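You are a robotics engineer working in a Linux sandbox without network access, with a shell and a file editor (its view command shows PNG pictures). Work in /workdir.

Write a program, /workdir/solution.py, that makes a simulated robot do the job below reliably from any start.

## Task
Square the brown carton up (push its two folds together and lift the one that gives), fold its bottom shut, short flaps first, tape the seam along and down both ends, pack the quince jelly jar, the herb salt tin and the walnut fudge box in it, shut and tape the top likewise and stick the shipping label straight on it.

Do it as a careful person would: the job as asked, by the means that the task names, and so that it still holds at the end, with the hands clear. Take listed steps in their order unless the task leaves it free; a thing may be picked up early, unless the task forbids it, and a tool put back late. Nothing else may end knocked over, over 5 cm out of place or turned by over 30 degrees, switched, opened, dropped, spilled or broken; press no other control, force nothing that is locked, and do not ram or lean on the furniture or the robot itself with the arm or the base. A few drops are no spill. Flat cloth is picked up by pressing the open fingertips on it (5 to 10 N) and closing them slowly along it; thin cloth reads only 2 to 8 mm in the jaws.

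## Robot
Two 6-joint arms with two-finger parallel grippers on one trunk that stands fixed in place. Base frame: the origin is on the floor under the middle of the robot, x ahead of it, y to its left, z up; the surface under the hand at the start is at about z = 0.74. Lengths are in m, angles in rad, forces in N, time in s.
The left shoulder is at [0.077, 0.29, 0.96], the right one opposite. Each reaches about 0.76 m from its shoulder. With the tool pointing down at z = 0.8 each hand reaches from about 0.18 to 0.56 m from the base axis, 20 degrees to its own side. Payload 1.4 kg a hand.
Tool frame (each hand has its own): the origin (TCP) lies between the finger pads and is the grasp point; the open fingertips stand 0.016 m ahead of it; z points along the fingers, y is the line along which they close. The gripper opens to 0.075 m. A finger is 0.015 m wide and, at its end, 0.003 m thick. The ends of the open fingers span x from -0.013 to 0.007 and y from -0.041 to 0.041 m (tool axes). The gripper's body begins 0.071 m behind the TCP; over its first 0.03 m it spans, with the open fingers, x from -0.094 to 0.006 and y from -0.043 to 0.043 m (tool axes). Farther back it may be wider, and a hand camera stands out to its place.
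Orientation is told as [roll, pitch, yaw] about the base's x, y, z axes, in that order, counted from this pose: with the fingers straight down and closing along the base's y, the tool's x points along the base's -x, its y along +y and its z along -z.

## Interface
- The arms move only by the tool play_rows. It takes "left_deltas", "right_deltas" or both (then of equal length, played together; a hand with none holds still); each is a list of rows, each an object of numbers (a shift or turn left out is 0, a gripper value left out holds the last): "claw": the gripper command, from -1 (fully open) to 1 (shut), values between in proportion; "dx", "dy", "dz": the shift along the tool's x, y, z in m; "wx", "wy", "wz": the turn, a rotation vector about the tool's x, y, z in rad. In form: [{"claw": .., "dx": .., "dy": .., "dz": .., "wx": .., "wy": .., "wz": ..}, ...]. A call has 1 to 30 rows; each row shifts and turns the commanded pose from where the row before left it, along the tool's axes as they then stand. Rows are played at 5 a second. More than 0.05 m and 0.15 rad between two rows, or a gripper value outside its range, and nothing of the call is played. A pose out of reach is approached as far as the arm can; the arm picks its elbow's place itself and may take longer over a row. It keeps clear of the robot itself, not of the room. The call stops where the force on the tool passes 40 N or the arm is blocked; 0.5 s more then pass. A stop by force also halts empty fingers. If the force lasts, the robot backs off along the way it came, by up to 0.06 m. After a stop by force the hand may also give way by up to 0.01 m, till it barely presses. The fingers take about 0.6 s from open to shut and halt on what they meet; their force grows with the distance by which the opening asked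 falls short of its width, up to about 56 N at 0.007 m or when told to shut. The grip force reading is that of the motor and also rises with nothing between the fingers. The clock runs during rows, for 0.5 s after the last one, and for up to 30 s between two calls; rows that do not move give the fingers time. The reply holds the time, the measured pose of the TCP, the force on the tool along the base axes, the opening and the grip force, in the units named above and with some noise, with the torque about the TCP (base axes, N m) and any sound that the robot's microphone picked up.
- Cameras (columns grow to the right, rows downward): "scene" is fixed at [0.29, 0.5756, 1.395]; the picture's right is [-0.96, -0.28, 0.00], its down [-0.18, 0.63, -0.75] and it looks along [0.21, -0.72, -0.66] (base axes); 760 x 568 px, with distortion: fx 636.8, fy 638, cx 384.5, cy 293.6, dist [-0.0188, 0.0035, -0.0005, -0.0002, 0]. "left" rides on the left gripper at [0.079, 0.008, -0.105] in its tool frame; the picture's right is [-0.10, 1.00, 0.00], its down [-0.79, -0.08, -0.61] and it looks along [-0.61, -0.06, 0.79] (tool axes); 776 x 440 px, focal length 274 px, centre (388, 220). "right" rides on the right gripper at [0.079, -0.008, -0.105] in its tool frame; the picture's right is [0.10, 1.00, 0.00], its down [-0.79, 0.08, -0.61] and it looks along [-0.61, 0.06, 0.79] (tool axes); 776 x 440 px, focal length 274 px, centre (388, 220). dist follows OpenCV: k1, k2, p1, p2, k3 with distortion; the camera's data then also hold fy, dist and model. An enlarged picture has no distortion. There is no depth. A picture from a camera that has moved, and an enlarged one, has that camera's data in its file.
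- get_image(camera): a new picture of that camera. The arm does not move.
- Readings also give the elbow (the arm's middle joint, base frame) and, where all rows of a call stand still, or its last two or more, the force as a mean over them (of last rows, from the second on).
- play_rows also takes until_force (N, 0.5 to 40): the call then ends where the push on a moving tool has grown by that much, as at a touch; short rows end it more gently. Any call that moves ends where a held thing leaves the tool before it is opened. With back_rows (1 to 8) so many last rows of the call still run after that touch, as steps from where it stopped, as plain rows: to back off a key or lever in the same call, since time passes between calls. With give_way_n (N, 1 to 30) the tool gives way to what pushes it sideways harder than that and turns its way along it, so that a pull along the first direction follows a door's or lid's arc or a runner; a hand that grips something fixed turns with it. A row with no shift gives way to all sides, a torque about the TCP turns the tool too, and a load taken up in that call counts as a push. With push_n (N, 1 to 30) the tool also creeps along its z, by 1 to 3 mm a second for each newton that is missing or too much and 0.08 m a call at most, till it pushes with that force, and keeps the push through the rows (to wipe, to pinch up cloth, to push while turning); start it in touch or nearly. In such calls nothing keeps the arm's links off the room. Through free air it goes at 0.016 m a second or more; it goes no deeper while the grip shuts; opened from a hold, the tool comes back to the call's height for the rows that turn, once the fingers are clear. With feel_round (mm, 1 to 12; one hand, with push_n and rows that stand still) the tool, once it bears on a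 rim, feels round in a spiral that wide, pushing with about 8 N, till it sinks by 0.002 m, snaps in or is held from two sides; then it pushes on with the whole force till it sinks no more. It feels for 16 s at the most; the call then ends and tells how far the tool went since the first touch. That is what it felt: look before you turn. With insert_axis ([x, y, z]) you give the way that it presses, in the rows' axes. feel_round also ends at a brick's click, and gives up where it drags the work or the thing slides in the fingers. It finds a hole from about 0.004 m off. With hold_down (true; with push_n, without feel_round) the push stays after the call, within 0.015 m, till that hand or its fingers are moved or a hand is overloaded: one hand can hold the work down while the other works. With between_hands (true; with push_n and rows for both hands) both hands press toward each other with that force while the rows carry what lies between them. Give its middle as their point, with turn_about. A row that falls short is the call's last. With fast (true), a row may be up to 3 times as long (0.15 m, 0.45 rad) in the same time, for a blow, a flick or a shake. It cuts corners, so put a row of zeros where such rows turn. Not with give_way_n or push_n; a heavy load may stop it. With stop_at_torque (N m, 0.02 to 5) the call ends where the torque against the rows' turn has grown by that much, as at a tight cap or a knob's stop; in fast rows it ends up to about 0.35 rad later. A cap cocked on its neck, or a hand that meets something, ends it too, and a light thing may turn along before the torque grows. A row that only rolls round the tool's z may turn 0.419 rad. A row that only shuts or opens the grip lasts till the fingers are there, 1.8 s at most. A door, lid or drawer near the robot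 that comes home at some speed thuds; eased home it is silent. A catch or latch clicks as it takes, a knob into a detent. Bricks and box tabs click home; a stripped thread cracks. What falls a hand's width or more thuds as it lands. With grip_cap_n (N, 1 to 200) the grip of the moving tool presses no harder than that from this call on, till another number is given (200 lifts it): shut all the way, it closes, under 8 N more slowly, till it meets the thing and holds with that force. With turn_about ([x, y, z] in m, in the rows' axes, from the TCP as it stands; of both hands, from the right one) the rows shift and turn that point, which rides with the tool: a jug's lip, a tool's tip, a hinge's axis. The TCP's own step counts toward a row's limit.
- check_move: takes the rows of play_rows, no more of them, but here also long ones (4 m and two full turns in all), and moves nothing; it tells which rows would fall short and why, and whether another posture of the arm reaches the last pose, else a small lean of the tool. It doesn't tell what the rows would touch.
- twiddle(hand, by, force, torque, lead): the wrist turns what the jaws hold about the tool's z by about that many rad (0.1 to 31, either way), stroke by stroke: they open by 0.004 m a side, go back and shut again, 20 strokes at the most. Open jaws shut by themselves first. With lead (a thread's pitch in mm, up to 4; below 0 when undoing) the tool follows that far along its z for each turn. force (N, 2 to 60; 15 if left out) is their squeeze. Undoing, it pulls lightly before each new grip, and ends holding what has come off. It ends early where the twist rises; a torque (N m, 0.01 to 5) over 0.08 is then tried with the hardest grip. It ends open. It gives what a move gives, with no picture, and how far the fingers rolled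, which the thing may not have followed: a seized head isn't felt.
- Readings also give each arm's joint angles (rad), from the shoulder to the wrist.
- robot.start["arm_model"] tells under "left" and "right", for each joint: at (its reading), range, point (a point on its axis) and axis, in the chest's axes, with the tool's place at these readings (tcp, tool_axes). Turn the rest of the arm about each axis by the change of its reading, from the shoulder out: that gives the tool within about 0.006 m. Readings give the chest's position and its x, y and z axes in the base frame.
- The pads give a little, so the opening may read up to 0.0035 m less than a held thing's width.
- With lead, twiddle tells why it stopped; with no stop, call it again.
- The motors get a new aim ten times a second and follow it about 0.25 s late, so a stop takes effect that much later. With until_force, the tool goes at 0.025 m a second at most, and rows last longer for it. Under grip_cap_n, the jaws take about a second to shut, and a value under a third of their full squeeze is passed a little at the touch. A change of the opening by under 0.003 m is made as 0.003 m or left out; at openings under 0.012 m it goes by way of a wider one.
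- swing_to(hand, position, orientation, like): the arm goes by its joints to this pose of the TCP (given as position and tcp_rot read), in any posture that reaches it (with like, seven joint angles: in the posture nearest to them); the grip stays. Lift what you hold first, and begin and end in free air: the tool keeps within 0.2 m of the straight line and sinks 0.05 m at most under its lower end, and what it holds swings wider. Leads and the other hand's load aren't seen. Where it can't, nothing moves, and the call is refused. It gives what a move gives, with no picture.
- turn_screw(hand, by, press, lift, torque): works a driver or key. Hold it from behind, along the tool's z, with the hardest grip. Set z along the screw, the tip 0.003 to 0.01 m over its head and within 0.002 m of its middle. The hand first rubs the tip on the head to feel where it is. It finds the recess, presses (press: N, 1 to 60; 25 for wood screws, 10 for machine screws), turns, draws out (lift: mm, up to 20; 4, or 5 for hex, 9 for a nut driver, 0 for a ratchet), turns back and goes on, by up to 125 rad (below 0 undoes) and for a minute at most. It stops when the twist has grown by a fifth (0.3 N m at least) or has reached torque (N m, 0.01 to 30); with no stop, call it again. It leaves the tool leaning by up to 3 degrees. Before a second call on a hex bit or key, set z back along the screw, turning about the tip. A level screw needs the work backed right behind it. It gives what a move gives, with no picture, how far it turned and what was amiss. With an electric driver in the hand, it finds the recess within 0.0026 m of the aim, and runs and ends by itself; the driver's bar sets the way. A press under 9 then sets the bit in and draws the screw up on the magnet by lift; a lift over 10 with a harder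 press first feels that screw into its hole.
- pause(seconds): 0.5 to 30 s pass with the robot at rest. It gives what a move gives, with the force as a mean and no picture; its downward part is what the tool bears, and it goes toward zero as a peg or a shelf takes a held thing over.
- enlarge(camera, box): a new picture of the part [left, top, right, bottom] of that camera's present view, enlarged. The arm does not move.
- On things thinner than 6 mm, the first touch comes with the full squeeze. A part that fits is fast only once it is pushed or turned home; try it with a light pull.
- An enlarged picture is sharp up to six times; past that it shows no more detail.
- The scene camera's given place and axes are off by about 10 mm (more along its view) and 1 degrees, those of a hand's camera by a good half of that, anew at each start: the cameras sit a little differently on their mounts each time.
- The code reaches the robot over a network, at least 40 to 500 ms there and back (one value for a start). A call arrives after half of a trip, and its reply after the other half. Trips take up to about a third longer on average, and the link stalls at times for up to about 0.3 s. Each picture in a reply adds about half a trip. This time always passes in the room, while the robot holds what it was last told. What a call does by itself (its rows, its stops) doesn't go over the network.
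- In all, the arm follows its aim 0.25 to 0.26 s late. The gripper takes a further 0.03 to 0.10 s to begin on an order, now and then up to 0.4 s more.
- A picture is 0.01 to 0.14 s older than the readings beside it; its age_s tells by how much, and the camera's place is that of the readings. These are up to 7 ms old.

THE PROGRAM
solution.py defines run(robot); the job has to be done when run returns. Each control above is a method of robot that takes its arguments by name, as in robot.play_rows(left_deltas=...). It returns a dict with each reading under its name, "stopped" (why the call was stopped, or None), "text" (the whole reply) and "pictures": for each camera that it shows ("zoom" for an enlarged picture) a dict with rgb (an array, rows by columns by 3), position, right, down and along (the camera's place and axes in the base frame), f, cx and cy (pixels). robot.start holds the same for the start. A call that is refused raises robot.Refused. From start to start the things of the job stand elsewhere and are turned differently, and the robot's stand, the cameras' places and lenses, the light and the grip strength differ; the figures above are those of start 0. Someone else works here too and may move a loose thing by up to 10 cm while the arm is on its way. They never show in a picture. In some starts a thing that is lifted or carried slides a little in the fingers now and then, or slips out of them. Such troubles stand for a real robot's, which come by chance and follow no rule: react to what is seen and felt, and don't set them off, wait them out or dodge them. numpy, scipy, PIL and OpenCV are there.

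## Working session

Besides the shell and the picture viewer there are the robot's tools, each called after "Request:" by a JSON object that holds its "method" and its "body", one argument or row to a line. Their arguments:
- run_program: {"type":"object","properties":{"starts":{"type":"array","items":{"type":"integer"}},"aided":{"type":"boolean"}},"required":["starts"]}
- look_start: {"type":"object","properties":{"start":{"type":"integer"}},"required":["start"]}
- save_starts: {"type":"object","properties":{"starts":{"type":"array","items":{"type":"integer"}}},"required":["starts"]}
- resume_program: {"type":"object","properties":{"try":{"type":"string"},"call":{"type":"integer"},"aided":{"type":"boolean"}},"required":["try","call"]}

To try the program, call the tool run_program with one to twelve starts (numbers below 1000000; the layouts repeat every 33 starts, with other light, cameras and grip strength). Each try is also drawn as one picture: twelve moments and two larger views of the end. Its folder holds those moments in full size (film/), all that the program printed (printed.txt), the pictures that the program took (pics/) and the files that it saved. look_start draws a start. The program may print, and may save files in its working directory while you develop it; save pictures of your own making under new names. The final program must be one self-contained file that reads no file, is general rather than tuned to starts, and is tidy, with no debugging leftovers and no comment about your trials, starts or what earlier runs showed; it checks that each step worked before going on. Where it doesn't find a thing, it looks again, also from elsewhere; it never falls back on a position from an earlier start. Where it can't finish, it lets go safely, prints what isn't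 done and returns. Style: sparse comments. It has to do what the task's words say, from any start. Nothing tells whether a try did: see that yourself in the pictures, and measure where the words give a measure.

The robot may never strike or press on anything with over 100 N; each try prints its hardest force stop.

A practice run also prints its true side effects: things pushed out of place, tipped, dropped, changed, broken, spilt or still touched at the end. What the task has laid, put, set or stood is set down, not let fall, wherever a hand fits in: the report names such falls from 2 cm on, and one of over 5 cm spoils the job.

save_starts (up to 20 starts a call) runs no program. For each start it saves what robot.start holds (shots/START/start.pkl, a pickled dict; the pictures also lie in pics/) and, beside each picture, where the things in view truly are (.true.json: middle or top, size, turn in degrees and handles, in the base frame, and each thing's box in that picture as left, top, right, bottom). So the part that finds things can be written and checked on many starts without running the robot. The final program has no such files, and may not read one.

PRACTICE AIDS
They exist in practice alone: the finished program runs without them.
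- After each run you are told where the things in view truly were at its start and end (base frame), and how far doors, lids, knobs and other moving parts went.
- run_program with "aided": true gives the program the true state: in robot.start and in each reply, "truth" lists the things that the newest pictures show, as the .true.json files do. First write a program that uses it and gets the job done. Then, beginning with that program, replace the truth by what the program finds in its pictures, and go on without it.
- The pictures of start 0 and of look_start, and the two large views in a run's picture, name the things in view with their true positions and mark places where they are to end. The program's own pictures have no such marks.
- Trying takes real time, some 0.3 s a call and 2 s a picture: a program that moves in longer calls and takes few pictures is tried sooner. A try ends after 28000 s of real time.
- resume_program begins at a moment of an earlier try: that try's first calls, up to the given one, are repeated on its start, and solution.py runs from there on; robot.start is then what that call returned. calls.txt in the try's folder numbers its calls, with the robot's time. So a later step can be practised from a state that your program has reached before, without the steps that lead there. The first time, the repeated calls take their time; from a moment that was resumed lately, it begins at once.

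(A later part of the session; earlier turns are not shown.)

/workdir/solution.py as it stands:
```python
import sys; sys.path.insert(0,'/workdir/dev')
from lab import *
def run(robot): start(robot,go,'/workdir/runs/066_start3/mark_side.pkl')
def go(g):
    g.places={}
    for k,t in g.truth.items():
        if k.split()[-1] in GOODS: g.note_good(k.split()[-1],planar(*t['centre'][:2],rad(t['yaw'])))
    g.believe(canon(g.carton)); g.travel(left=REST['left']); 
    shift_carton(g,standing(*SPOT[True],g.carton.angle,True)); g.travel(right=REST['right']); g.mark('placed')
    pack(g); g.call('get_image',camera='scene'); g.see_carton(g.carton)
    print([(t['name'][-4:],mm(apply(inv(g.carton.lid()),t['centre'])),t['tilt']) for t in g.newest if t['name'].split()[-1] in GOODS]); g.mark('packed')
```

```bash
cd /workdir; for f in 037 044 051 052; do echo "#### $f"; cat dev/old_$f.py; done
```

```text
#### 037
import sys; sys.path.insert(0,'/workdir/dev')
from lab import *
def run(robot): start(robot,go2c,'/workdir/runs/036_start3/mark_square.pkl')
PAD=np.array([.003,-OPEN/2,.011]); REST=np.array([0,-.1,1.7,1.1,1.57,0])
def stage(g,F,c=None,**k): return F,g.solids(carton=(c or g.carton).solids(),**k)
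def pick(g,tag,h,stages,fam,point,w=0,room=.015,skip=-.01):
    O,cost=fam; P=hand_points(w); H=pose(O,-O@point); k,m=best_of(h,H,stages,P[P[:,2]<skip],0,cost,room); told(tag,H[k],m); need(m>.3,tag); return H[k]
def truegun(g,cam='right'):
    g.call('get_image',camera=cam); t=g.truth['red tape gun']; print('  gun',t['centre'],t['yaw'],t.get('tilt'),t.get('foot_top_z'),g['right'].width,g['right'].felt)
def go(g):
    g.cheat_cal(); t=g.truth['brown carton']
    g.truth.setdefault('red tape gun',dict(centre=[.464,-.54,.769],yaw=0,size=[0,0,0])); g.things.update(true_solids(g.truth))
    c=Carton(planar(*t['centre'][:2],rad(t['yaw'])),rad(2)); g.believe(c)
    G0=planar(.464,-.54,0); G1=planar(.35,-.675,rad(27)); hold=shift([-.06,-.017,.012]); up=shift(EZ*.06)
    H=hold@pick(g,'gun','right',[(u@G@hold,g.solids(without=['gun'])) for G in (G0,G1) for u in (np.eye(4),up)],variants(axes([.4,0,-1],-EX),(EY,12)),TIP,.05)
    g.travel(right=up@G0@H,left=fk('left',REST),jaws={'right':.055,'left':0}); truegun(g)
    g.move(right=G0@H,step=.02); g.settle('right'); g.grip('right',0); truegun(g)
    g.move(right=shift(EZ*.04)@G0@H,step=.015,pushes={'right':4*EZ}); g.peek('lifted',hands=['right']); g.call('pause',seconds=.5); truegun(g)
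    g.move(right=[between(shift(EZ*.04)@G0,shift(EZ*.04)@G1,t)@H for t in (.5,1)]); truegun(g)
    g.move(right=G1@H,step=.01,pushes={'right':0*EZ}); g.grip('right',.055); g.move(right=up@G1@H); truegun(g); g.things['gun']=gun_solids(G1); g.mark('staged',G1=G1)
    go1(g)
def go1(g):
    c=g.carton; C=c.frame; D=shift([0,-.09,0])@C; F={'left':shift([-.111,0,0]),'right':shift([.256,0,0])}; H={}
    def S(h,X,out=0,up=0): return X@shift([SIDE[h]*out,0,up])@F[h]
    for h in HANDS:
        N=axes([.35,0,-1],-EX) if h=='left' else np.array([axes([0,0,-1],EX),axes([.5,0,-1],-EY)])
        H[h]=pick(g,'slide '+h,h,[stage(g,S(h,C,.008,.04)),stage(g,S(h,C,.008)),stage(g,S(h,D),c.but(D))],variants(N,(EY,15),(EX,45),(EZ,20)),TIP)
    def both(X,out=0,up=0): return {h:S(h,X,out,up)@H[h] for h in HANDS}
    def sq(X,f,d): return {h:-SIDE[h]*X[:3,0]*f-EZ*d for h in HANDS}
    g.travel(**both(C,.008,.04),jaws={'right':0}); g.move(**both(C,.008,.002),step=.015,pushes=sq(C,0,1)); g.peek('down')
    g.move(**both(C,0,.002),step=.005,pushes=sq(C,2,1)); g.peek('squeezed')
    g.move(**both(D,0,.002),step=.012); g.peek('slid',c.but(D))
    g.move(**both(D,.01,.002),step=.01,pushes=sq(C,0,0)); g.move(**both(D,.01,.04)); c=g.peek('off'); g.mark('slid')
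    go2(g)
def go2(g):
    c=g.carton; C=c.frame; ex,ey=C[:3,0],C[:3,1]
    pin=pick(g,'pin','left',[(at(C,[.022,y,z]),g.solids(without=['carton'])) for y,z in ((-.117,.004),(-.145,.03))],variants(axes([.4,.62,-1],-EX),(EX,7),([0,.85,.53],30),(EZ,12)),TIP,room=.012)
    def P(y,z): return at(C,[.022,y,z])@pin
    def fold(t,out=0,up=0):
        a=rad(np.interp(t,[2,5,18,50,100],[22,23,40,40,22])); W=c.but(frame=C,angle=rad(t)).wall('right')[0]
        return pose(C[:3,:3]@axes([-np.sin(a),0,-np.cos(a)],-EY),apply(W,[np.interp(t,[15,50,110,140],[.1415,.1285,.1285,.135]),-.072,-CARD])+out*ex+up*EZ)
    pad=pick(g,'pad','right',[(fold(*t),g.solids(without=['carton'])) for t in ((2,.01,.035),(2,.01),(18,),(50,),(48,.02,.04),(105,))],variants(np.eye(3),(EY,55),(EZ,14),(EX,7)),PAD,OPEN,.012)
    def R(*a): return fold(*a)@pad
    g['right'].point=PAD
    g.travel(left=P(-.145,.03),right=R(2,.01,.035),jaws={'left':0,'right':OPEN})
    g.move(left=P(-.138,.012),right=R(2,.01,.015))
    g.move(left=P(-.136,.007),right=R(2,.006),step=.005); g.peek('before')
    g.move(left=P(-.117,.007),step=.005)
    g.move(left=P(-.117,.004),step=.005,pushes={'left':-8*EZ+2*ey}); c=g.peek('pin'); C=c.frame
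    g.move(right=R(2),step=.005,pushes={'right':-2*ex-.4*ey})
    g.move(right=[R(t) for t in np.linspace(2,55,40)[1:]],step=.02,turn=.1); c=g.peek('arc',c.but(angle=rad(55))); g.check(c.angle>.7,'open')
    g.move(right=[R(t) for t in np.linspace(55,103,10)[1:]],step=.02,turn=.1); g.peek('arc',c.but(angle=rad(103)))
    g.move(right=[R(t,.004) for t in np.linspace(103,48,8)[1:]]+[R(48,.02,.04)],step=.025,pushes={'right':0*EZ}); g.press(left=0*EZ)
    g.move(left=P(-.15,.03)); c=g.peek('half',c.but(angle=rad(48))); g.mark('half'); go2b(g)
SLANT=np.array([-.017,0,.001])
def go2b(g):
    c=g.carton; ex=c.frame[:3,0]; d=.02; c2=c.but(shift(ex*d)@c.frame); A=shift([-.111,-.02,.002]); up=shift(-ex*.008+EZ*.03); left=shift(-ex*.008)
    def low(c,*ts): return [(at(c.frame@A,[0,0,0]),{k:v for k,v in g.solids(carton=c.but(angle=t).solids()).items() if k!='table'}) for t in ts]
    cost=lambda R:.25*off(R,[.5,.3,-1])+2*np.maximum(0,off(R,-EZ)-1)
    H=told('shift',*choose('left',low(c,c.angle)+[stage(g,up@c.frame@A)],cost))
    H2=told('stop',*choose('left',low(c2,c.angle,1.63),lambda R:cost(R)+.15*np.arccos(np.clip((np.einsum('nij,ij->n',R,H[:3,:3])-1)/2,-1,1))))
    g.travel(left=up@c.frame@A@H2,right=fk('right',REST),jaws={'right':0})
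    g.move(left=left@c.frame@A@H2,step=.012,pushes={'left':-1*EZ}); g.move(left=c2.frame@A@H2,step=.012,pushes={'left':-1*EZ+1.5*ex}); c=g.peek('shifted',c2); C=c.frame; ex=C[:3,0]
    def fold(t,out=0):
        W=c.but(angle=t).wall('back')[0]; return pose(C[:3,:3]@ry(-np.interp(t,[.8,2.4],[-.25,.05])),apply(W,[-.002,-.02,-.003]))@shift(unit([1,0,1])*out)
    K=pick(g,'hook','right',[stage(g,fold(t,.02),c.but(angle=t)) for t in (c.angle,1.7,2.5)],variants(axes(-EZ,EX),([1,0,-1],28),([1,0,1],58)),SLANT,skip=1); g['right'].point=SLANT
    g.travel(right=fold(c.angle,.025)@K)
    def push(t,r,f): return (C[:3,:3]@ry(-t))@[-r,0,f]
    g.move(right=fold(c.angle)@K,left=g['left'].aim,step=.01,pushes={'right':push(c.angle,2,.7),'left':2*ex-2*EZ}); g.peek('touch')
    g.move(right=[fold(t)@K for t in np.linspace(c.angle,1.2,5)],step=.015,pushes={'right':push(1.2,2.5,1.3)}); g.peek('69',c.but(angle=1.2))
    g.move(right=[fold(t)@K for t in np.linspace(1.2,1.6,5)],step=.015,pushes={'right':push(1.6,4.5,1.7)}); g.peek('92',c.but(angle=1.6))
    g.press(left=-EZ*.5); g.move(left=[shift(-ex*.01+EZ*.005)@g['left'].aim,shift(-ex*.01+EZ*.005)@g['left'].aim@shift(-EZ*.03)],pushes={'left':0*EZ}); g.travel(left=fk('left',REST)); g.peek('alone')
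    top=rad(139)
    g.move(right=[fold(t)@K for t in np.linspace(1.6,top,12)],step=.02,pushes={'right':push(top,1.5,2)}); g.check(g.peek('over',c.but(angle=top)).angle>2.2,'over')
    g.move(right=[fold(t)@K for t in np.linspace(top,rad(85),8)]+[fold(rad(85),.03)@K],step=.025,pushes={'right':0*EZ})
    c=g.peek('square',c.but(angle=rad(90))); g.mark('square'); g['right'].point=TIP
    g.check(abs(c.angle-np.pi/2)<.2,'square')
    go3(g)
def go2c(g):
    c=g.carton; C=c.frame
    def fold(t,out=0):
        W=c.but(angle=t).wall('back')[0]; return pose(C[:3,:3]@ry(-np.interp(t,[.8,2.4],[-.25,.05])),apply(W,[-.002,0,-.003]))@shift(unit([1,0,1])*out)
    K=pick(g,'hook','right',[stage(g,fold(t,.02),c.but(angle=t)) for t in (c.angle,1.7,2.6)],variants(axes(-EZ,EX),([1,0,-1],28),([1,0,1],58)),SLANT,skip=1); g['right'].point=SLANT
    def push(t,r,f): return (C[:3,:3]@ry(-t))@[-r,0,f]
    g.move(right=fold(c.angle,.015)@K); g.move(right=fold(c.angle)@K,step=.01,pushes={'right':push(c.angle,4,.7)}); top=rad(149)
    g.move(right=[fold(t)@K for t in np.linspace(c.angle,top,12)],step=.02,pushes={'right':push(top,1.5,2.3)}); g.check(g.peek('over',c.but(angle=top)).angle>2.2,'over')
    g.move(right=[fold(t)@K for t in np.linspace(top,rad(92),8)]+[fold(rad(92),.03)@K],step=.025,pushes={'right':0*EZ})
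    c=g.peek('square',c.but(angle=rad(90))); g.mark('square'); g['right'].point=TIP
    g.check(abs(c.angle-np.pi/2)<.1,'square'); go3(g)
def go3(g):
    c=g.carton; C=c.frame; ex,ey=C[:3,0],C[:3,1]; F={}; H={}
    for h in HANDS: F[h]=pose(C[:3,:3],apply(c.wall(h)[0],[SHORT/2,-.04,-CARD]))
    pivot=(F['left'][:3,3]+F['right'][:3,3])/2; lift=.12
    def hung(a): return c.but(shift(pivot+EZ*lift*min(1,a))@pose(rotv(-ex*a))@shift(-pivot)@C)
    for h in HANDS:
        out=shift(ex*SIDE[h]*.025)
        H[h]=told(h,*choose(h,[stage(g,out@F[h])]+[stage(g,shift(EZ*lift*min(1,a))@F[h],hung(a)) for a in (0,.7,1.57)],lambda R:.4*off(R,[-SIDE[h],0,0])))
    def both(out,up): return {h:shift(ex*SIDE[h]*out+EZ*up)@F[h]@H[h] for h in HANDS}
    g.travel(**both(.025,0),jaws={'right':0}); g.move(**both(.004,0),step=.01); g.settle(*HANDS)
    def sq(f,w=0): return {h:-SIDE[h]*ex*f+EZ*w for h in HANDS}
    g.move(**both(0,0),step=.005,pushes=sq(5)); g.peek('squeezed')
    for up in (.04,.08,.12):
        g.move(**both(0,up),step=.012,pushes=sq(5,.3)); g.peek(f'up {up}',hung(up*13),frame=C)
    g.mark('hang',F=F,H=H)
#### 044
import sys; sys.path.insert(0,'/workdir/dev')
from lab import *
def run(robot): start(robot,go,'/workdir/runs/035_start3/mark_half.pkl')
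REST=np.array([0,-.1,1.7,1.1,1.57,0])
def pinches(slants,places,depth):
    L=np.array([(a,u,s) for a in slants for u in places for s in (-1,1)]); a,u,s=L.T
    z=np.c_[np.sin(rad(a)),-np.cos(rad(a)),0*a]; y=s[:,None]*EZ; R=np.stack([np.cross(y,z),y,z],-1)
    return L,pose(R,np.c_[u,0*u+FLAP-depth,0*u]-R@TIP)
EDGE=np.array([0,.053+FLAP,0])
def tilted(E,t): return E@pose(rx(-t))@shift(-EDGE)
def stage(g,c,k,bend,out=0,hand=None):
    c=c.but(flaps={k:bend}); return c.flap(*k)@shift(EY*out),g.solids(hand,carton=c.solids(without=[k]))
def standing(c,M,yaw,th,up=0):
    s=c.but(tilted(planar(0,0,yaw),np.pi/2),th); return s.but(shift([*(M-s.middle()[:2]),up])@s.frame)
def go(g):
    g.things['gun']=gun_solids(g.keep['G1'])
    c=g.carton; k=('back','bottom'); j=('front','bottom'); E0=c.frame@shift(EDGE); th=c.angle
    M=np.array([.45,-.18]); up=shift(EZ*.03); L,H=pinches(range(-48,49,8),(-.06,-.03,0,.03,.06),.035); P=hand_points(.02); best=(-9,); B=rad(-18)
    for h,yaw,b0 in (('right',rad(135),rad(-40)),('right',rad(135),rad(-50))):
        S=standing(c,M,yaw,th); E1=S.frame@shift(EDGE)@pose(rx(np.pi/2))
        steps=[(tilted(E0,0),b0),(tilted(E0,B-b0),B),(up@tilted(between(E0,E1,.5),rad(50)),B),(up@tilted(E1,rad(72)),B),(tilted(E1,rad(72)),B),(S.frame,B)]
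        shear=[standing(c,M,yaw,rad(t),.006) for t in np.linspace(deg(th),150,12)]
        A=c.flap(*k)@shift(EY*FLAP)@pose(rx(b0))@shift([0,-FLAP,-.022]); st=[(shift(EZ*.015-c.frame[:3,1]*.035)@A,g.solids(carton=c.solids([k])))]+[stage(g,c.but(F),k,b) for F,b in steps]+[stage(g,s,k,B) for s in (shear[5],shear[-1])]
        i,m=best_of(h,H,st,P,0,abs(L[:,1])*2+abs(L[:,0])*.002,.012); print(h,L[i],m)
        if m>best[0]: best=(m,h,yaw,S,steps,shear,H[i],A@H[i])
    m,h,yaw,S,steps,shear,HR,A=best; need(m>.3,'pinch'); o=other_of(h)
    def R(F,b): return {h:c.but(F).flap(*k,b)@HR}
    g['right'].point=TIP
    g.travel(**{o:fk(o,REST),h:shift(EZ*.015-c.frame[:3,1]*.035)@A},jaws={h:OPEN,o:.05}); g.move(**{h:A},step=.015); g.peek('round',hands=[h])
    b0=steps[0][1]; rel=np.linspace(-b0,0,7); path=[]; ws=[]
    for r in rel:
        t=(-b0-r)*.7; F=c.but(tilted(E0,t)).flap(*k,-(-b0-r)*.3); w=.035*np.sin(r)+.004
        path.append(F@shift(EY*FLAP)@pose(rx(-r))@shift([0,-FLAP,-(w-.004)/2])@HR); ws.append(w)
    g.play({h:[between(A,path[0],.5),path[0],path[0]]+path+[path[-1]]*2},{h:[ws[0]+.004]*3+ws[1:-1]+[0]}); g.peek('closed',hands=[h]); print(g[h].width)
    g.move(**{h:[R(*s)[h] for s in steps[2:4]]},step=.03); g.peek('hang',hands=[h])
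    g.move(**R(*steps[4]),step=.02); g.move(**R(*steps[5]),step=.02); c2=g.peek('stand',S,hands=[h]); print('   want',describe(S)); g.mark('stand',HR=HR)
    g.check(c2.frame[2,1]<-.9,'stand')
    st=[stage(g,c2,j,B,d,o) for d in (.04,0)]+[stage(g,s,j,B) for s in (shear[5],shear[-1])]
    i,m=best_of(o,H,st,P,0,abs(L[:,1])*2+abs(L[:,0])*.002,.012); print(o,L[i],m); HL=H[i]; why(o,HL,st,P)
    A=c2.flap(*j,0)@shift(EY*FLAP)@pose(rx(B))@shift(-EY*FLAP)@HL
    g.travel(**{o:A@shift(-EZ*.05)},jaws={o:.06}); g.move(**{o:A},step=.02); g.move(**{o:c2.flap(*j,B)@HL},jaws={o:0}); g.peek('both'); print(g[o].width)
    def both(ss): return {o:[s.flap(*j,B)@HL for s in ss],h:[s.flap(*k,B)@HR for s in ss]}
    g.move(**both(shear[:1]),step=.01); g.peek('up')
    g.move(**both(shear[1:6]),step=.02); g.peek('mid',shear[5]); g.move(**both(shear[6:]),step=.02); g.peek('over',shear[-1])
    g.move(**both(shear[:5:-1]+[standing(c,M,yaw,rad(88),u) for u in (.006,0)]),step=.02); g.peek('back',standing(c,M,yaw,rad(88)))
    g.play({h:[g[h].aim]*3 for h in HANDS},{h:.05 for h in HANDS}); g.move(**{h:shift(EZ*.012)@g[h].aim@shift(-EZ*.075) for h in HANDS}); g.peek('free'); g.mark('square'); go2(g)
W=.04
def padders(g,keys,angles,r=.055):
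    c=g.carton; sq=c.but(angle=np.pi/2); L=np.array([(a,b,s) for a in range(-48,49,8) for b in range(0,61,6) for s in (-1,1)]); a,b,s=L.T
    z=np.c_[np.sin(rad(a)),-np.cos(rad(a)),0*a]; y=s[:,None]*EZ; R=rx(-rad(b))@np.stack([np.cross(y,z),y,z],-1)
    pts=np.c_[0*s+.003,-s*W/2,0*s+.014]; O=pose(R,-(R@pts[...,None])[...,0]); P=hand_points(W); P=P[P[:,2]<-.012]
    mid={h:c.flap(*keys[h],0)[:3,3] for h in HANDS}; F={}
    for h in HANDS: F[h]=pose(axes(mid[other_of(h)]-mid[h],c.flap(*keys[h],0)[:3,0]),mid[h])
    def spot(h,a,out=0,up=0): return F[h]@shift(rx(rad(a))@[0,r+up,-CARD/2-out])
    def state(a): return c.but(flaps={k:rad(a) for k in keys.values()})
    H={}
    for h in HANDS*2:
        o=other_of(h); st=[(spot(h,*t),{**g.solids(carton=state(t[0]).solids([keys[h]])),**(arm_solids(o,spot(o,*t)@H[o],W) if o in H else {})}) for t in [(0,.025,.03)]+[(a,) for a in angles]]
        i,m=best_of(h,O,st,P,0,np.abs(a)*.003+np.abs(b-15)*.006,.015); H[h]=O[i]; g[h].point=pts[i]; print(h,L[i],m)
    return (lambda aa,*t:{h:[spot(h,a,*t)@H[h] for a in aa] for h in keys}),state,lambda a,f:{h:F[h][:3,:3]@rx(rad(a))@EZ*f for h in HANDS}
def go2(g):
    keys={'left':('right','bottom'),'right':('left','bottom')}
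    P,state,push=padders(g,keys,(0,45,90,120))
    g.travel(**{h:p[0] for h,p in P([0],.025,.03).items()},jaws={h:W for h in HANDS}); g.move(**P([0],.008),step=.015); g.settle(*HANDS); g.peek('there'); a0=0
    for a,f in ((8,2.5),(30,3.3),(55,3.3),(75,3.3),(95,3.3),(115,3.3),(140,3.3)):
        g.move(**P(np.linspace(a0,a,4)),step=.012,pushes=push(a,f)); a0=a; c=g.peek(f'{a}',state(a)); g.check(c.angle>1.15 and min(c.flaps[k] for k in keys.values())>rad(a-45),'square')
    g.move(**P(np.linspace(a0,65,8)),step=.02,pushes=push(0,0)); g.peek('released',state(85))
    g.mark('short')
#### 051
import sys; sys.path.insert(0,'/workdir/dev')
from lab import *
def run(robot): start(robot,go,'/workdir/runs/047_start3/mark_short.pkl')
def pinches(slants,places,depth):
    L=np.array([(a,u,s) for a in slants for u in places for s in (-1,1)]); a,u,s=L.T
    z=np.c_[np.sin(rad(a)),-np.cos(rad(a)),0*a]; y=s[:,None]*EZ; R=np.stack([np.cross(y,z),y,z],-1)
    return L,pose(R,np.c_[u,0*u+FLAP-depth,0*u]-R@TIP)
FRONT,BACK=('front','bottom'),('back','bottom'); SHORTS=[('left','bottom'),('right','bottom')]
def go(g):
    g.move(**{h:g[h].aim@shift(-EZ*.03) for h in HANDS})
    c=g.carton; B=c.frame@pose(np.c_[EX,EZ,-EY],inv(c.frame)[:3,:3]@(c.middle()-c.frame[:3,3])-EY*LID)   # x near end, y to back, z up
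    def state(f,b,s=100): return c.but(flaps={FRONT:rad(f),BACK:rad(b),**{k:rad(s) for k in SHORTS}})
    # right: holds the short flaps
    L=np.array([(b,v) for b in range(10,41,5) for v in (.025,.035,.045)]); O=np.array([pose(R,np.array([0,v,-.03])-R@TIP) for b,v in L for R in [rx(-rad(b))@axes(-EZ,EY)]])
    P=hand_points(OPEN); st=[(B@shift([0,.015,.07]),g.solids(carton=state(0,-15,80).solids()))]+[(B,g.solids(carton=state(f,-15).solids(SHORTS))) for f in (0,40,75)]
    i,m=best_of('right',O,st,P,0,L[:,0]*.002,.012); print('hold',L[i],m); why('right',O[i],st,P); HOLD=B@O[i]
    L,O=pinches(range(56,97,8),(-.08,-.07),.018); P=hand_points(.01); other=arm_solids('right',HOLD,OPEN)
    st=[(c.flap(*FRONT,rad(f)),{**g.solids(carton=state(f,0).solids([FRONT,*SHORTS])),**other}) for f in (0,40,70)]
    i,m=best_of('left',O,st,P,0,np.abs(L[:,0]-80)*.002,.012); print('pinch',L[i],m); why('left',O[i],st,P); HP=O[i]
    g['left'].point=g['right'].point=TIP; A=c.flap(*FRONT)@HP
    g.travel(left=A@shift(-EZ*.045),right=shift(EZ*.02)@HOLD@shift(-EZ*.05),jaws={'left':.04,'right':OPEN}); g.move(left=A,step=.015); g.settle(*HANDS)
    g.play({'left':[A]*4},{'left':[.02,.01,0,0]}); g.peek('pinched'); print(g['left'].width)
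    g.move(right=[shift(EZ*.008)@HOLD@shift(-EZ*.04),HOLD],step=.015,pushes={'right':-EZ*2}); g.peek('held',state(0,0))
    for a0,a1 in ((0,25),(25,50),(50,78)):
        g.move(left=[c.flap(*FRONT,rad(t))@HP for t in np.linspace(a0,a1,4)],step=.012,pushes={'left':-EZ*a1/40}); c2=g.peek(f'roll {a1}',state(a1,0)); g.check(c2.flaps[FRONT]>rad(a1-20),'roll')
    g.move(right=HOLD@shift(-EZ*.06),pushes={'right':0*EZ}); g.believe(state(75,0,90)); g.peek('out'); g.mark('rolled',HP=HP,B=B); go2(g)
def go2(g):
    c=g.carton; W=.04; r=.056
    def state(f,b): return c.but(flaps={FRONT:rad(f),BACK:rad(b)})
    L=np.array([(a,b,s) for a in range(-32,33,8) for b in range(12,49,6) for s in (-1,1)]); a,b,s=L.T
    z=np.c_[np.sin(rad(a)),-np.cos(rad(a)),0*a]; y=s[:,None]*EZ; R=rx(-rad(b))@np.stack([np.cross(y,z),y,z],-1)
    pts=np.c_[0*s+.003,-s*W/2,0*s+.014]; O=pose(R,-(R@pts[...,None])[...,0]); P=hand_points(W); P=P[P[:,2]<-.012]
    F=shift(c.frame[:3,0]*-.01)@c.flap(*BACK,0)
    def spot(a,out=0,up=0): return F@shift(rx(rad(a))@[0,r+up,-CARD/2-out])
    st=[(spot(*t),g.solids('right',carton=state(75,t[0]).solids([BACK]))) for t in [(0,.018,.03),(0,),(45,),(90,)]]
    i,m=best_of('right',O,st,P,0,np.abs(a)*.003+np.abs(b-20)*.01,.015); print('pad',L[i],m); H=O[i]; why('right',H,st,P); g['right'].point=pts[i]
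    g.travel(right=spot(-5,.018,.03)@H,jaws={'right':W}); g.move(right=spot(-5,.012)@H,step=.015); a0=-5
    for a1,f in ((20,2),(55,3.5),(90,5)):
        g.move(right=[spot(t)@H for t in np.linspace(a0,a1,4)],step=.012,pushes={'right':F[:3,:3]@rx(rad(a1))@EZ*f}); a0=a1; c2=g.peek(f'back {a1}',state(75,a1)); g.check(c2.flaps[BACK]>rad(a1-30),'back')
    g.play({'left':[g['left'].aim]*3},{'left':.012},{'left':0*EZ}); g.move(left=g['left'].aim@shift(-EZ*.05),step=.015); c=g.peek('left out'); g.mark('shut')
#### 052
import sys; sys.path.insert(0,'/workdir/dev')
from lab import *
def run(robot): start(robot,go,'/workdir/runs/051_start3/mark_rolled.pkl')
def pinches(slants,places,depth):
    L=np.array([(a,u,s) for a in slants for u in places for s in (-1,1)]); a,u,s=L.T
    z=np.c_[np.sin(rad(a)),-np.cos(rad(a)),0*a]; y=s[:,None]*EZ; R=np.stack([np.cross(y,z),y,z],-1)
    return L,pose(R,np.c_[u,0*u+FLAP-depth,0*u]-R@TIP)
FRONT,BACK=('front','bottom'),('back','bottom'); SHORTS=[('left','bottom'),('right','bottom')]
def lid(c): return c.frame@pose(np.c_[EX,EZ,-EY],inv(c.frame)[:3,:3]@(c.middle()-c.frame[:3,3])-EY*LID)
def gun_at(s,z,gam):
    c,n=np.cos(rad(gam)),np.sin(rad(gam)); R=np.array([[-c,-n,0],[0,0,1],[-n,c,0]]); return pose(R,np.array([s,0,z])-R@ROLLER)
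E=.1205; PATH=[(-E-.02,-.045,76),(-E,-.045,76),(-E,0,76),(-.1085,.012,76),(-.05,.012,66),(0,.012,54),(.05,.012,42),(.1085,.012,30),(E,0,30),(E,-.06,30),(E,-.06,55)]
def go(g):
    c=g.carton; B=lid(c); HP=g.keep['HP']
    def state(f,b): return c.but(flaps={FRONT:rad(f),BACK:rad(b)})
    L=np.array([(t,x) for t in range(0,46,5) for x in (-.06,-.075,-.09)]); O=np.array([pose(R,np.array([x,-.017,.008])-R@TIP) for t,x in L for R in [axes([np.sin(rad(t)),0,-np.cos(rad(t))],EX)]]); G1=g.keep['G1']
    st=[(u@B@gun_at(*p),g.solids(without=['gun'],carton=state(90,90).but(u@c.frame).solids())) for p in PATH for u in (np.eye(4),shift(-EZ*.072))]+[(G1,g.solids(without=['gun']))]
    i,m=best_of('right',O,st,hand_points(.022)[10:],.012,np.abs(L[:,1]+.06)*3,.012); print('gun',L[i],m); HG=O[i]
    if DRY: why('right',HG,st[:-1:2]+st[-1:],hand_points(.022))
    g.travel(right=shift(EZ*.07)@G1@HG,jaws={'right':.055})
    g.play({'left':[g['left'].aim]*3},{'left':.02},{'left':0*EZ}); g.move(left=[c.flap(*FRONT,rad(62))@HP,c.flap(*FRONT,rad(55))@HP@shift(-EZ*.05)],step=.02); c=g.peek('let go',state(45,0))
    L,O=pinches(range(-96,-55,8),(.08,.07),.018); P=hand_points(.01)
    st=[(c.flap(*BACK,rad(b)),g.solids('left',carton=state(50,b).solids([BACK,*SHORTS]))) for b in (0,40,70)]
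    i,m=best_of('left',O,st,P,0,np.abs(L[:,0]+80)*.002,.012); print('pinch',L[i],m); why('left',O[i],st,P); HP=O[i]; A=c.flap(*BACK)@HP
    g.travel(left=A@shift(-EZ*.045),jaws={'left':.04}); g.move(left=A,step=.015); g.settle('left'); g.play({'left':[A]*4},{'left':[.02,.01,0,0]}); g.press(left=-EZ*2.5)
    for a0,a1 in ((0,25),(25,50),(50,78)):
        g.move(left=[c.flap(*BACK,rad(t))@HP for t in np.linspace(a0,a1,4)],step=.012); c2=g.peek(f'roll {a1}',state(45,a1),hands=['left']); g.check(c2.flaps[BACK]>rad(a1-20),'roll')
    g.call('pause',seconds=4)
    g.play({'left':[g['left'].aim]*3},{'left':.02},{'left':0*EZ}); g.move(left=[c.flap(*BACK,rad(62))@HP,c.flap(*BACK,rad(55))@HP@shift(-EZ*.05)],step=.02); c=g.peek('let go',state(45,45)); g.mark('rolled',HG=HG); go2(g)
def go2(g):
    c=g.carton; B=lid(c); HG=g.keep['HG']; shut=c.but(flaps={FRONT:rad(90),BACK:rad(90)})
    L=np.array([(t,s) for t in range(30,76,5) for s in (.04,.06,.08)]); O=np.array([pose(R,np.array([s,0,0])-R@[.005,0,.016]) for t,s in L for R in [axes([-np.sin(rad(t)),0,-np.cos(rad(t))],EX)]])
    P=hand_points(.03); st=[(B@shift(EZ*.07),g.solids())]+[(B,{**g.solids(carton=shut.solids([FRONT,BACK,*SHORTS])),**gun_solids(B@gun_at(*p)),**arm_solids('right',B@gun_at(*p)@HG,.022)}) for p in PATH[:5]]
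    i,m=best_of('left',O,st,P,0,L[:,0]*.004+L[:,1]*2,.02); print('hold',L[i],m); why('left',O[i],st,P); H=O[i]; g['left'].point=np.array([.005,0,.016])
    r=.058; aa=rad(np.r_[np.linspace(40,90,14),90,90]); ws=np.minimum(OPEN,2*(.0742-r*np.sin(aa)+.00175*np.cos(aa))); path=[B@shift(EZ*(r*np.cos(a)))@H for a in aa]
    g.travel(left=B@shift(EZ*.08)@H,jaws={'left':OPEN}); g.move(left=B@shift(EZ*.05)@H); g.settle('left'); g.peek('over',frame=B,hands=['left'])
    g.play({'left':path[:4]},{'left':ws[:4]},{'left':-EZ*5}); g.peek('down',frame=B,hands=['left'])
    g.play({'left':path[4:9]},{'left':ws[4:9]},{'left':-EZ*8}); g.peek('down',frame=B,hands=['left'])
    g.play({'left':path[9:]},{'left':ws[9:]},{'left':-EZ*10}); c=g.peek('down',shut,frame=B,hands=['left'])
    if min(c.flaps[FRONT],c.flaps[BACK])<rad(87): g.press(left=-EZ*13); g.peek('more',frame=B,hands=['left'])
    g.mark('held')
```

```bash
cd /workdir; for f in 058 063 066; do echo "#### $f"; cat dev/old_$f.py; done; echo "### 064"; cat runs/064_start3/solution.py; cat dev/dry.py
```

```text
#### 058
import sys; sys.path.insert(0,'/workdir/dev')
from lab import *
def run(robot): start(robot,go,'/workdir/runs/052_start3/mark_held.pkl')
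def pinches(slants,places,depth):
    L=np.array([(a,u,s) for a in slants for u in places for s in (-1,1)]); a,u,s=L.T
    z=np.c_[np.sin(rad(a)),-np.cos(rad(a)),0*a]; y=s[:,None]*EZ; R=np.stack([np.cross(y,z),y,z],-1)
    return L,pose(R,np.c_[u,0*u+FLAP-depth,0*u]-R@TIP)
FRONT,BACK=('front','bottom'),('back','bottom'); SHORTS=[('left','bottom'),('right','bottom')]
def lid(c): return c.frame@pose(np.c_[EX,EZ,-EY],inv(c.frame)[:3,:3]@(c.middle()-c.frame[:3,3])-EY*LID)
def gun_at(s,z,gam):
    c,n=np.cos(rad(gam)),np.sin(rad(gam)); R=np.array([[-c,-n,0],[0,0,1],[-n,c,0]]); return pose(R,np.array([s,0,z])-R@ROLLER)
E=.1205; PATH=[(-E-.02,-.045,76),(-E,-.045,76),(-E,0,76),(-.1085,.012,76),(-.05,.012,66),(0,.012,54),(.05,.012,42),(.1085,.012,30),(E,0,30),(E,-.06,30),(E,-.06,55)]
SEEN=set()
def report(g,tag,B,HG):
    g.peek(tag,frame=B,hands=HANDS)
    for t in g.newest:
        if t['name']=='red tape gun': print('    gun err',mm(B[:3,:3].T@(np.array(t['centre'])-apply(g['right'].now()@inv(HG),[0,0,.029]))),'handle',mm(B[:3,:3].T@(np.array(t['handles'][0])-apply(g['right'].now()@inv(HG),[-.094,-.017,.029]))),t['tilt'],t['foot_top_z'])
        elif t['name'] not in SEEN and ('tape' in t['name'] or 'strip' in t['name']): print('   ',t)
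def gun_true(g,tag,HG):
    if DRY: return
    g.call('get_image',camera='right')
    for t in g.newest:
        if t['name']=='red tape gun':
            G=g['right'].now()@inv(HG); print('  ',tag,g.t,'in hand: centre',mm(apply(inv(G),t['centre'])),'handle',mm(apply(inv(G),t['handles'][0])),t.get('tilt'),t.get('yaw'),t['foot_top_z'],g['right'].width)
def go(g):
    c=g.carton; B=lid(c); HG=shift([.015,0,0])@g.keep['HG']; G1=planar(.348,-.669,rad(27)); R=g['right']; X=B[:3,0]
    g.move(right=shift(EZ*.07)@G1@HG); g.move(right=G1@HG,step=.02); g.settle('right'); gun_true(g,'open',HG); g.grip('right',0); print(R.width); del g.things['gun']
    HG=inv(G1)@R.now(); gun_true(g,'shut',HG); R.carry(apply(inv(HG),GUN),4.5,apply(inv(HG),[.02,0,.029])); R.point=apply(inv(HG),ROLLER)
    g.move(right=shift(EZ*.06)@G1@HG,step=.02); gun_true(g,'lifted',HG)
    def at(*p): return B@gun_at(*p)@HG
    path=g.path_to('right',at(-E-.03,-.06,76),0,g.solids('right'))
    for part in np.array_split(path,4):
        cut=g.play({'right':list(part)}); gun_true(g,'way',HG); g.check(not cut,'cut')
    g.settle('right'); report(g,'before',B,HG); g.mark('ready',HG=HG,B=B)
#### 063
import sys; sys.path.insert(0,'/workdir/dev')
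from lab import *
def run(robot): start(robot,go2,'/workdir/runs/062_start3/mark_half.pkl')
def pinches(slants,places,depth):
    L=np.array([(a,u,s) for a in slants for u in places for s in (-1,1)]); a,u,s=L.T
    z=np.c_[np.sin(rad(a)),-np.cos(rad(a)),0*a]; y=s[:,None]*EZ; R=np.stack([np.cross(y,z),y,z],-1)
    return L,pose(R,np.c_[u,0*u+FLAP-depth,0*u]-R@TIP)
FRONT,BACK=('front','bottom'),('back','bottom'); SHORTS=[('left','bottom'),('right','bottom')]
def lid(c): return c.frame@pose(np.c_[EX,EZ,-EY],inv(c.frame)[:3,:3]@(c.middle()-c.frame[:3,3])-EY*LID)
def gun_at(s,z,gam):
    c,n=np.cos(rad(gam)),np.sin(rad(gam)); R=np.array([[-c,-n,0],[0,0,1],[-n,c,0]]); return pose(R,np.array([s,0,z])-R@ROLLER)
E=.1205; PATH=[(-E-.02,-.045,76),(-E,-.045,76),(-E,0,76),(-.1085,.012,76),(-.05,.012,66),(0,.012,54),(.05,.012,42),(.1085,.012,30),(E,0,30),(E,-.06,30),(E,-.06,55)]
SEEN=set()
def report(g,tag,B,HG):
    g.peek(tag,frame=B,hands=HANDS)
    for t in g.newest:
        if t['name']=='red tape gun': print('    gun err',mm(B[:3,:3].T@(np.array(t['centre'])-apply(g['right'].now()@inv(HG),[0,0,.029]))),'handle',mm(B[:3,:3].T@(np.array(t['handles'][0])-apply(g['right'].now()@inv(HG),[-.094,-.017,.029]))),t['tilt'],t['foot_top_z'])
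        elif t['name'] not in SEEN and ('tape' in t['name'] or 'strip' in t['name']): print('   ',t)
def tools(g):
    B,HG=g.keep['B'],g.keep['HG']; X=B[:3,0]
    def at(*p): return B@gun_at(*p)@HG
    def legs(*L): g.check(not g.trace('right',[(at(s*1e-3,z*1e-3,gam),X*fx+EZ*fz,n) for s,z,gam,fx,fz,n in L]),'cut'); g.peek(str(L[-1][:3]),frame=B)
    def zoom(b=[300,130,560,325]): g.call('enlarge',camera='scene',box=b)
    return B,HG,X,at,legs,zoom
def go(g):
    g.call('pause',seconds=.5); g.check(g['right'].width>.015,'gun lost')
    g.keep['HG']=HG=shift([0,0,-.003])@g.keep['HG']; g['right'].point=apply(inv(HG),ROLLER); g.keep['B']=g.keep['B']@shift([-.003,0,.001]); L=g['left']
    B,HG,X,at,legs,zoom=tools(g); e=120.5
    g.press(left=-EZ*17)
    legs((-e-15,-62,84,0,0,4),(-e,-62,84,1.5,0,4),(-e,-62,84,5.5,0,4),(-e,-62,84,5.5,.5,1),(-e,-8,84,5.5,.8,8))
    legs((-e,-8,84,1.5,.5,3),(-e+2,6,84,1.5,.3,2),(-110,9,83,1.5,-.5,2),(-110,8.4,82,2.7,-5,3))
    legs((-110,9,82,1,-.5,3),(-97,13,80,1,0,3),(-97,12,80,.5,-6,3),(-60,12,68,.5,-6,5)); zoom()
    def arm(p): return arm_solids('right',at(*p),.022)
    def with_gun(p): return {**g.solids(),**gun_solids(B@gun_at(*p)),**arm(p)}
    P0=B@shift([.04,-.053,0]); LATE=PATH[4:]
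    H,m=choose('left',[(P0,with_gun(p)) for p in LATE]+[(P0,arm(p),-EZ*15) for p in LATE]+[(shift(EZ*.03)@P0,with_gun(LATE[0]))],lambda R:off(B[:3,:3]@R,-EZ)*.6); told('press',H,m,P0)
    g.press(left=0*EZ); g.move(left=shift(EZ*.03)@L.aim); L.point=TIP; g.travel(left=shift(EZ*.03)@P0@H,jaws={'left':0}); g.move(left=P0@H,step=.01,pushes={'left':-EZ*3}); g.press(left=-EZ*15); g.peek('left on',frame=B); g.mark('half'); go2(g)
def go2(g):
    B,HG,X,at,legs,zoom=tools(g); e=120.5
    g.call('pause',seconds=.5); g.check(g['right'].width>.015,'gun lost'); R=g['right']; L=g['left']
    ALL=[((-.05,.012,66),-6*EZ),((.05,.012,48),-6*EZ),((.11,.01,42),0*X),((.1205,-.03,31),-5.5*X),((.1205,-.062,30),-5.5*X),((.1205,-.062,58),-4*X),((.145,-.062,58),0*X)]
    TA=[fk('right',R.asked(ik('right',at(*p))[0],f)) for p,f in ALL]; P0=B@shift([.055,-.053,0])
    st=[(P0,{**g.solids(),**gun_solids(B@gun_at(*p))}) for p,f in ALL[:5]]+[(P0,grown({**arm_solids('right',T,.022),**gun_solids(T@inv(HG))},.02),-EZ*15) for T in TA[1:]]
    H,m=choose('left',st,lambda R:off(B[:3,:3]@R,-EZ)*.4); told('press',H,m,P0)
    g.press(left=0*EZ); g.move(left=shift(EZ*.025)@L.aim); g.travel(left=shift(EZ*.025)@P0@H); g.move(left=P0@H,step=.01,pushes={'left':-EZ*3}); g.press(left=-EZ*15); g.peek('left on',frame=B)
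    legs((0,12,56,.5,-6,6),(50,12,48,.5,-6,5),(98,12,43,.5,-6,5))
    legs((100,12,42,.5,-2,2),(110,8.4,42,0,-1.5,2),(110,8.4,42,-1.8,-5,3))
    legs((111,9,41,0,-1,3),(e+1,3,39,0,-.3,2),(e,-9,36,-1,-.3,2),(e,-9,36,-5.5,-.5,4))
    legs((e,-30,31,-5.5,-.8,4),(e,-62,30,-5.5,-.8,4)); g.mark('down')
    for gam in (38,46,54,62): legs((e,-62,gam,-4.5,-.3,3))
    legs((e,-62,62,0,0,3),(e+25,-62,62,0,0,4)); zoom(); g.call('get_image',camera='left'); g.mark('cut')
    g.move(right=[at(.145,.04,50),at(-.08,.04,70)]); B0=B; g.keep['B']=B@shift([0,.045,0]); B,HG,X,at,legs,zoom=tools(g)
    legs((-90,12,70,0,-1,4),(-90,12,70,0,-6,3),(-80,12,70,.5,-6,3)); s=-80
    for d in (15,25,35,45):
        legs((s,12,65,0,-1,3),(s+d,12,60,.3,-1,4),(s+d,12,60,.3,-6,3),(s+d+8,12,60,.5,-6,3)); s+=d+8
    legs((s,12,60,0,0,3),(s,30,60,0,0,3),(s+20,30,55,0,0,3)); zoom()
#### 066
import sys; sys.path.insert(0,'/workdir/dev')
from lab import *
def run(robot): start(robot,go,'/workdir/runs/064_start3/mark_gun.pkl')
REST=np.array([0,-.1,1.7,1.1,1.57,0])
BODY={k:v for k,v in FIXTURES.items() if k!='table'}
def lid(c): return c.frame@pose(np.c_[EX,EZ,-EY],inv(c.frame)[:3,:3]@(c.middle()-c.frame[:3,3])-EY*LID)
def quarter(g,stage,x,y,az,N=7,turn=65):
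    c=g.carton; B=lid(c); p=apply(B,[0,0,-.07]); P0=planar(*p[:2],heading(B[:3,0]),p[2]); rel=inv(P0)@c.frame
    z1=(.816,.81)[stage]; top=(.888,.853)[stage]; P1=planar(x,y,rad(az),z1)
    def level(t,z): P=between(P0,P1,t); P[2,3]=z; return P
    def carton(P,a): return g.solids(carton=c.but(P@pose(rx(rad(a)))@rel).solids())
    way=[(P0,0,0),(level(.15,(p[2]+top)/2+.005),.15*turn,.15*turn),(level(.5,top),.55*turn,.55*turn),(level(1,top-.015),turn,turn),(P1,turn,90)]; H={}
    for h in HANDS:
        n=EX*SIDE[h]; F=shift(-n*.1085)
        st=[(P0@shift(-n*.02)@F,carton(P0,0))]+[s for P,a,b in way for T in [P@pose(rx(rad(a)))@F] for s in ((T,carton(P,b)),(T,BODY,P[:3,:3]@n*7))]
        H[h]=F@told(h,*choose(h,st,lambda R:.3*np.abs(off(R,n)-rad(55))),P0)
    def both(P,a,out=0): return {h:P@pose(rx(rad(a)))@shift(-EX*SIDE[h]*out)@H[h] for h in HANDS}
    def sq(P,f,w=0): return {h:P[:3,0]*SIDE[h]*f+EZ*w for h in HANDS}
    def see(tag):
        g.call('get_image',camera='scene'); c2=true_carton(g.newest) or c; B2=lid(c2)
        print(f'[{g.n}]',tag,'mid',mm(c2.middle()),'x',B2[:3,0].round(2),f'turn {deg(np.arctan2(B2[2,1],B2[2,2])):.0f}',*[f"{h[0]} on {mm(apply(inv(B2)@g[h].now(),TIP))} e {mm(P0[:3,:3].T@(apply(g[h].now(),TIP)-apply(g[h].aim,TIP)))}" for h in HANDS])
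    g.travel(**both(P0,0,.02),jaws={h:0 for h in HANDS}); g.move(**both(P0,0,.004),step=.01); g.settle(*HANDS)
    g.move(**both(P0,0),step=.005,pushes=sq(P0,N)); see('squeezed'); del g.things['carton']
    for P,a,b in way[1:]:
        T=both(P,a); n=max(len(timed([g[h].aim,T[h]],.015,.09)) for h in HANDS); A={h:g[h].aim for h in HANDS}
        g.play({h:[between(A[h]@shift(TIP),T[h]@shift(TIP),(k+1)/n)@shift(-TIP) for k in range(n)] for h in HANDS},pushes=sq(P,N,.6*(b<90))); see(f'turn {a:.0f}')
    g.press(**sq(P1,0)); g.move(**both(P1,turn,.025),step=.012); return g.peek('free',c.but(P1@pose(rx(np.pi/2))@rel),frame=P1)
def go(g):
    g.peek('start'); c=quarter(g,0,.42,-.18,112); g.mark('side'); g.check(abs(c.frame[2,1])<.1,'side')
    c=quarter(g,1,.43,-.185,115); g.mark('upright')
### 064
import sys; sys.path.insert(0,'/workdir/dev')
from lab import *
def run(robot): start(robot,go,'/workdir/runs/063_start3/mark_cut.pkl')
REST=np.array([0,-.1,1.7,1.1,1.57,0])
BODY={k:v for k,v in FIXTURES.items() if k!='table'}
def lid(c): return c.frame@pose(np.c_[EX,EZ,-EY],inv(c.frame)[:3,:3]@(c.middle()-c.frame[:3,3])-EY*LID)
def go(g):
    HG=g.keep['HG']; G1=planar(.348,-.669,rad(27)); L,R=g['left'],g['right']
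    g.press(left=0*EZ); g.move(left=shift(EZ*.03)@L.aim); g.travel(left=fk('left',REST))
    g.check(not g.travel(right=shift(EZ*.04)@G1@HG),'gun way'); g.move(right=shift(EZ*.004)@G1@HG,step=.012); R.carry(); R.point=TIP
    g.move(right=G1@HG,step=.005); g.grip('right',.055); g.move(right=shift(EZ*.07)@G1@HG); g.call('get_image',camera='right'); print(g.truth.get('red tape gun'))
    g.things['gun']=gun_solids(G1); g.peek('gun back'); g.mark('gun'); go2(g)
def go2(g):
    c=g.carton; B=lid(c); a=.006; P0=B@shift([0,a,-.093]); P1=planar(.43,-.18,rad(120),TABLE+.096)@shift([0,-a,0]); up=EZ*.06
    F={'left':shift([.1085,0,0]),'right':shift([-.1085,0,0])}; H={}
    def drum(P): return g.solids(without=['carton'],drum={0:cylinder(P@pose(ry(np.pi/2)),.135,-.1085,.1085)})
    for h in HANDS:
        n=P0[:3,0]*SIDE[h]; out=shift(-n*.02)
        st=[(out@P0@F[h],g.solids())]+[s for P in (P0,shift(up)@P0,shift(up)@P1,P1) for s in ((P@F[h],drum(P)),(P@F[h],BODY,n*9))]
        H[h]=told(h,*choose(h,st,lambda R:.35*off(R,EX*SIDE[h])),P0)
    def both(P,out=0): return {h:P@shift(-EX*SIDE[h]*out)@F[h]@H[h] for h in HANDS}
    def sq(P,f,w=0): return {h:P[:3,0]*SIDE[h]*f+EZ*w for h in HANDS}
    g.travel(**both(P0,.02),jaws={h:0 for h in HANDS}); g.move(**both(P0,.004),step=.01); g.settle(*HANDS); g.peek('near',frame=P0)
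    g.move(**both(P0),step=.005,pushes=sq(P0,3)); g.peek('touch',frame=P0); g.press(6,**sq(P0,9)); g.peek('squeezed',frame=P0); del g.things['carton']
    for t in (.3,.6,1):
        P=shift(up*t)@between(P0,P1,t*.5); g.move(**both(P),step=.01,pushes=sq(P,9,.6)); g.peek(f'up {t}',frame=P)
    P=shift(up)@P1; g.move(**both(P),step=.01,pushes=sq(P,9,.6)); g.peek('over',frame=P)
    for t in (.5,0):
        P=shift(up*t)@P1; g.move(**both(P),step=.01,pushes=sq(P,9,.6*t)); g.peek(f'down {t}',frame=P)
    g.press(**sq(P1,0)); g.move(**both(P1,.025),step=.01); g.peek('free',frame=P1); g.mark('turned')
"""dry run: python3 dev/dry.py START  (kinematic dummy, blank pictures)"""
import sys,os,json,pickle,runpy; sys.path.insert(0,'/workdir/dev')
from kin import *
class Dummy:
    class Refused(Exception): pass
    def __init__(s,n):
        s.start=pickle.load(open(f'/workdir/shots/{n}/start.pkl','rb')); T={}
        for c in ['scene','left','right']:
            for t in json.load(open(f'/workdir/shots/{n}/pics/000_{c}.true.json'))['things']: T[t['name']]=t
        s.start['truth']=list(T.values())
        s.T={h:pose(rpy(s.start[h+'_tcp_rot']),s.start[h+'_position']) for h in SIDE}; s.t=0; s.w={h:.075 for h in SIDE}
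        s.X={}
        for h in SIDE:
            p=s.start['pictures'][h]; s.X[h]=inv(s.T[h])@pose(np.c_[p['right'],p['down'],p['along']],p['position'])
    def reply(s):
        r=dict(stopped=None,text='',time=round(s.t,1),pictures={})
        for h in SIDE:
            r[h+'_position']=list(s.T[h][:3,3]); r[h+'_tcp_rot']=list(Rotation.from_matrix(s.T[h][:3,:3]@DOWN).as_euler('xyz'))
            r[h+'_force']=[0,0,0]; r[h+'_moment']=[0,0,0]; r[h+'_width']=s.w[h]; r[h+'_grip_force']=0
        return r
    def play_rows(s,left_deltas=None,right_deltas=None,**k):
        for h,rows in (('left',left_deltas),('right',right_deltas)):
            for r in rows or []:
                v=np.array([r.get(k,0) for k in ('dx','dy','dz','wx','wy','wz')]); s.T[h]=s.T[h]@pose(rotv(v[3:]),v[:3])
                if 'claw' in r: s.w[h]=round((1-r['claw'])*.0375,4)
        s.t+=.7+.2*len(left_deltas or right_deltas); return s.reply()
    def swing_to(s,hand,position,orientation): s.T[hand]=pose(rpy(orientation),position); s.t+=2; return s.reply()
    def check_move(s,**k): return dict(text='',stopped=None)
    def pause(s,seconds): s.t+=seconds; return s.reply()
    def get_image(s,camera):
        p=dict(s.start['pictures'][camera])
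        if camera in SIDE:
            C=s.T[camera]@s.X[camera]; p.update(position=C[:3,3],right=C[:3,0],down=C[:3,1],along=C[:3,2])
        return dict(stopped=None,pictures={camera:p})
    def enlarge(s,camera,box): return dict(stopped=None,pictures={'zoom':s.get_image(camera)['pictures'][camera]})
if __name__=='__main__':
    os.makedirs('/tmp/dry',exist_ok=True); os.chdir('/tmp/dry'); os.environ['DRY']='1'
    d=Dummy(int(sys.argv[1])); runpy.run_path('/workdir/solution.py')['run'](d); print('dry ok',d.t)
```

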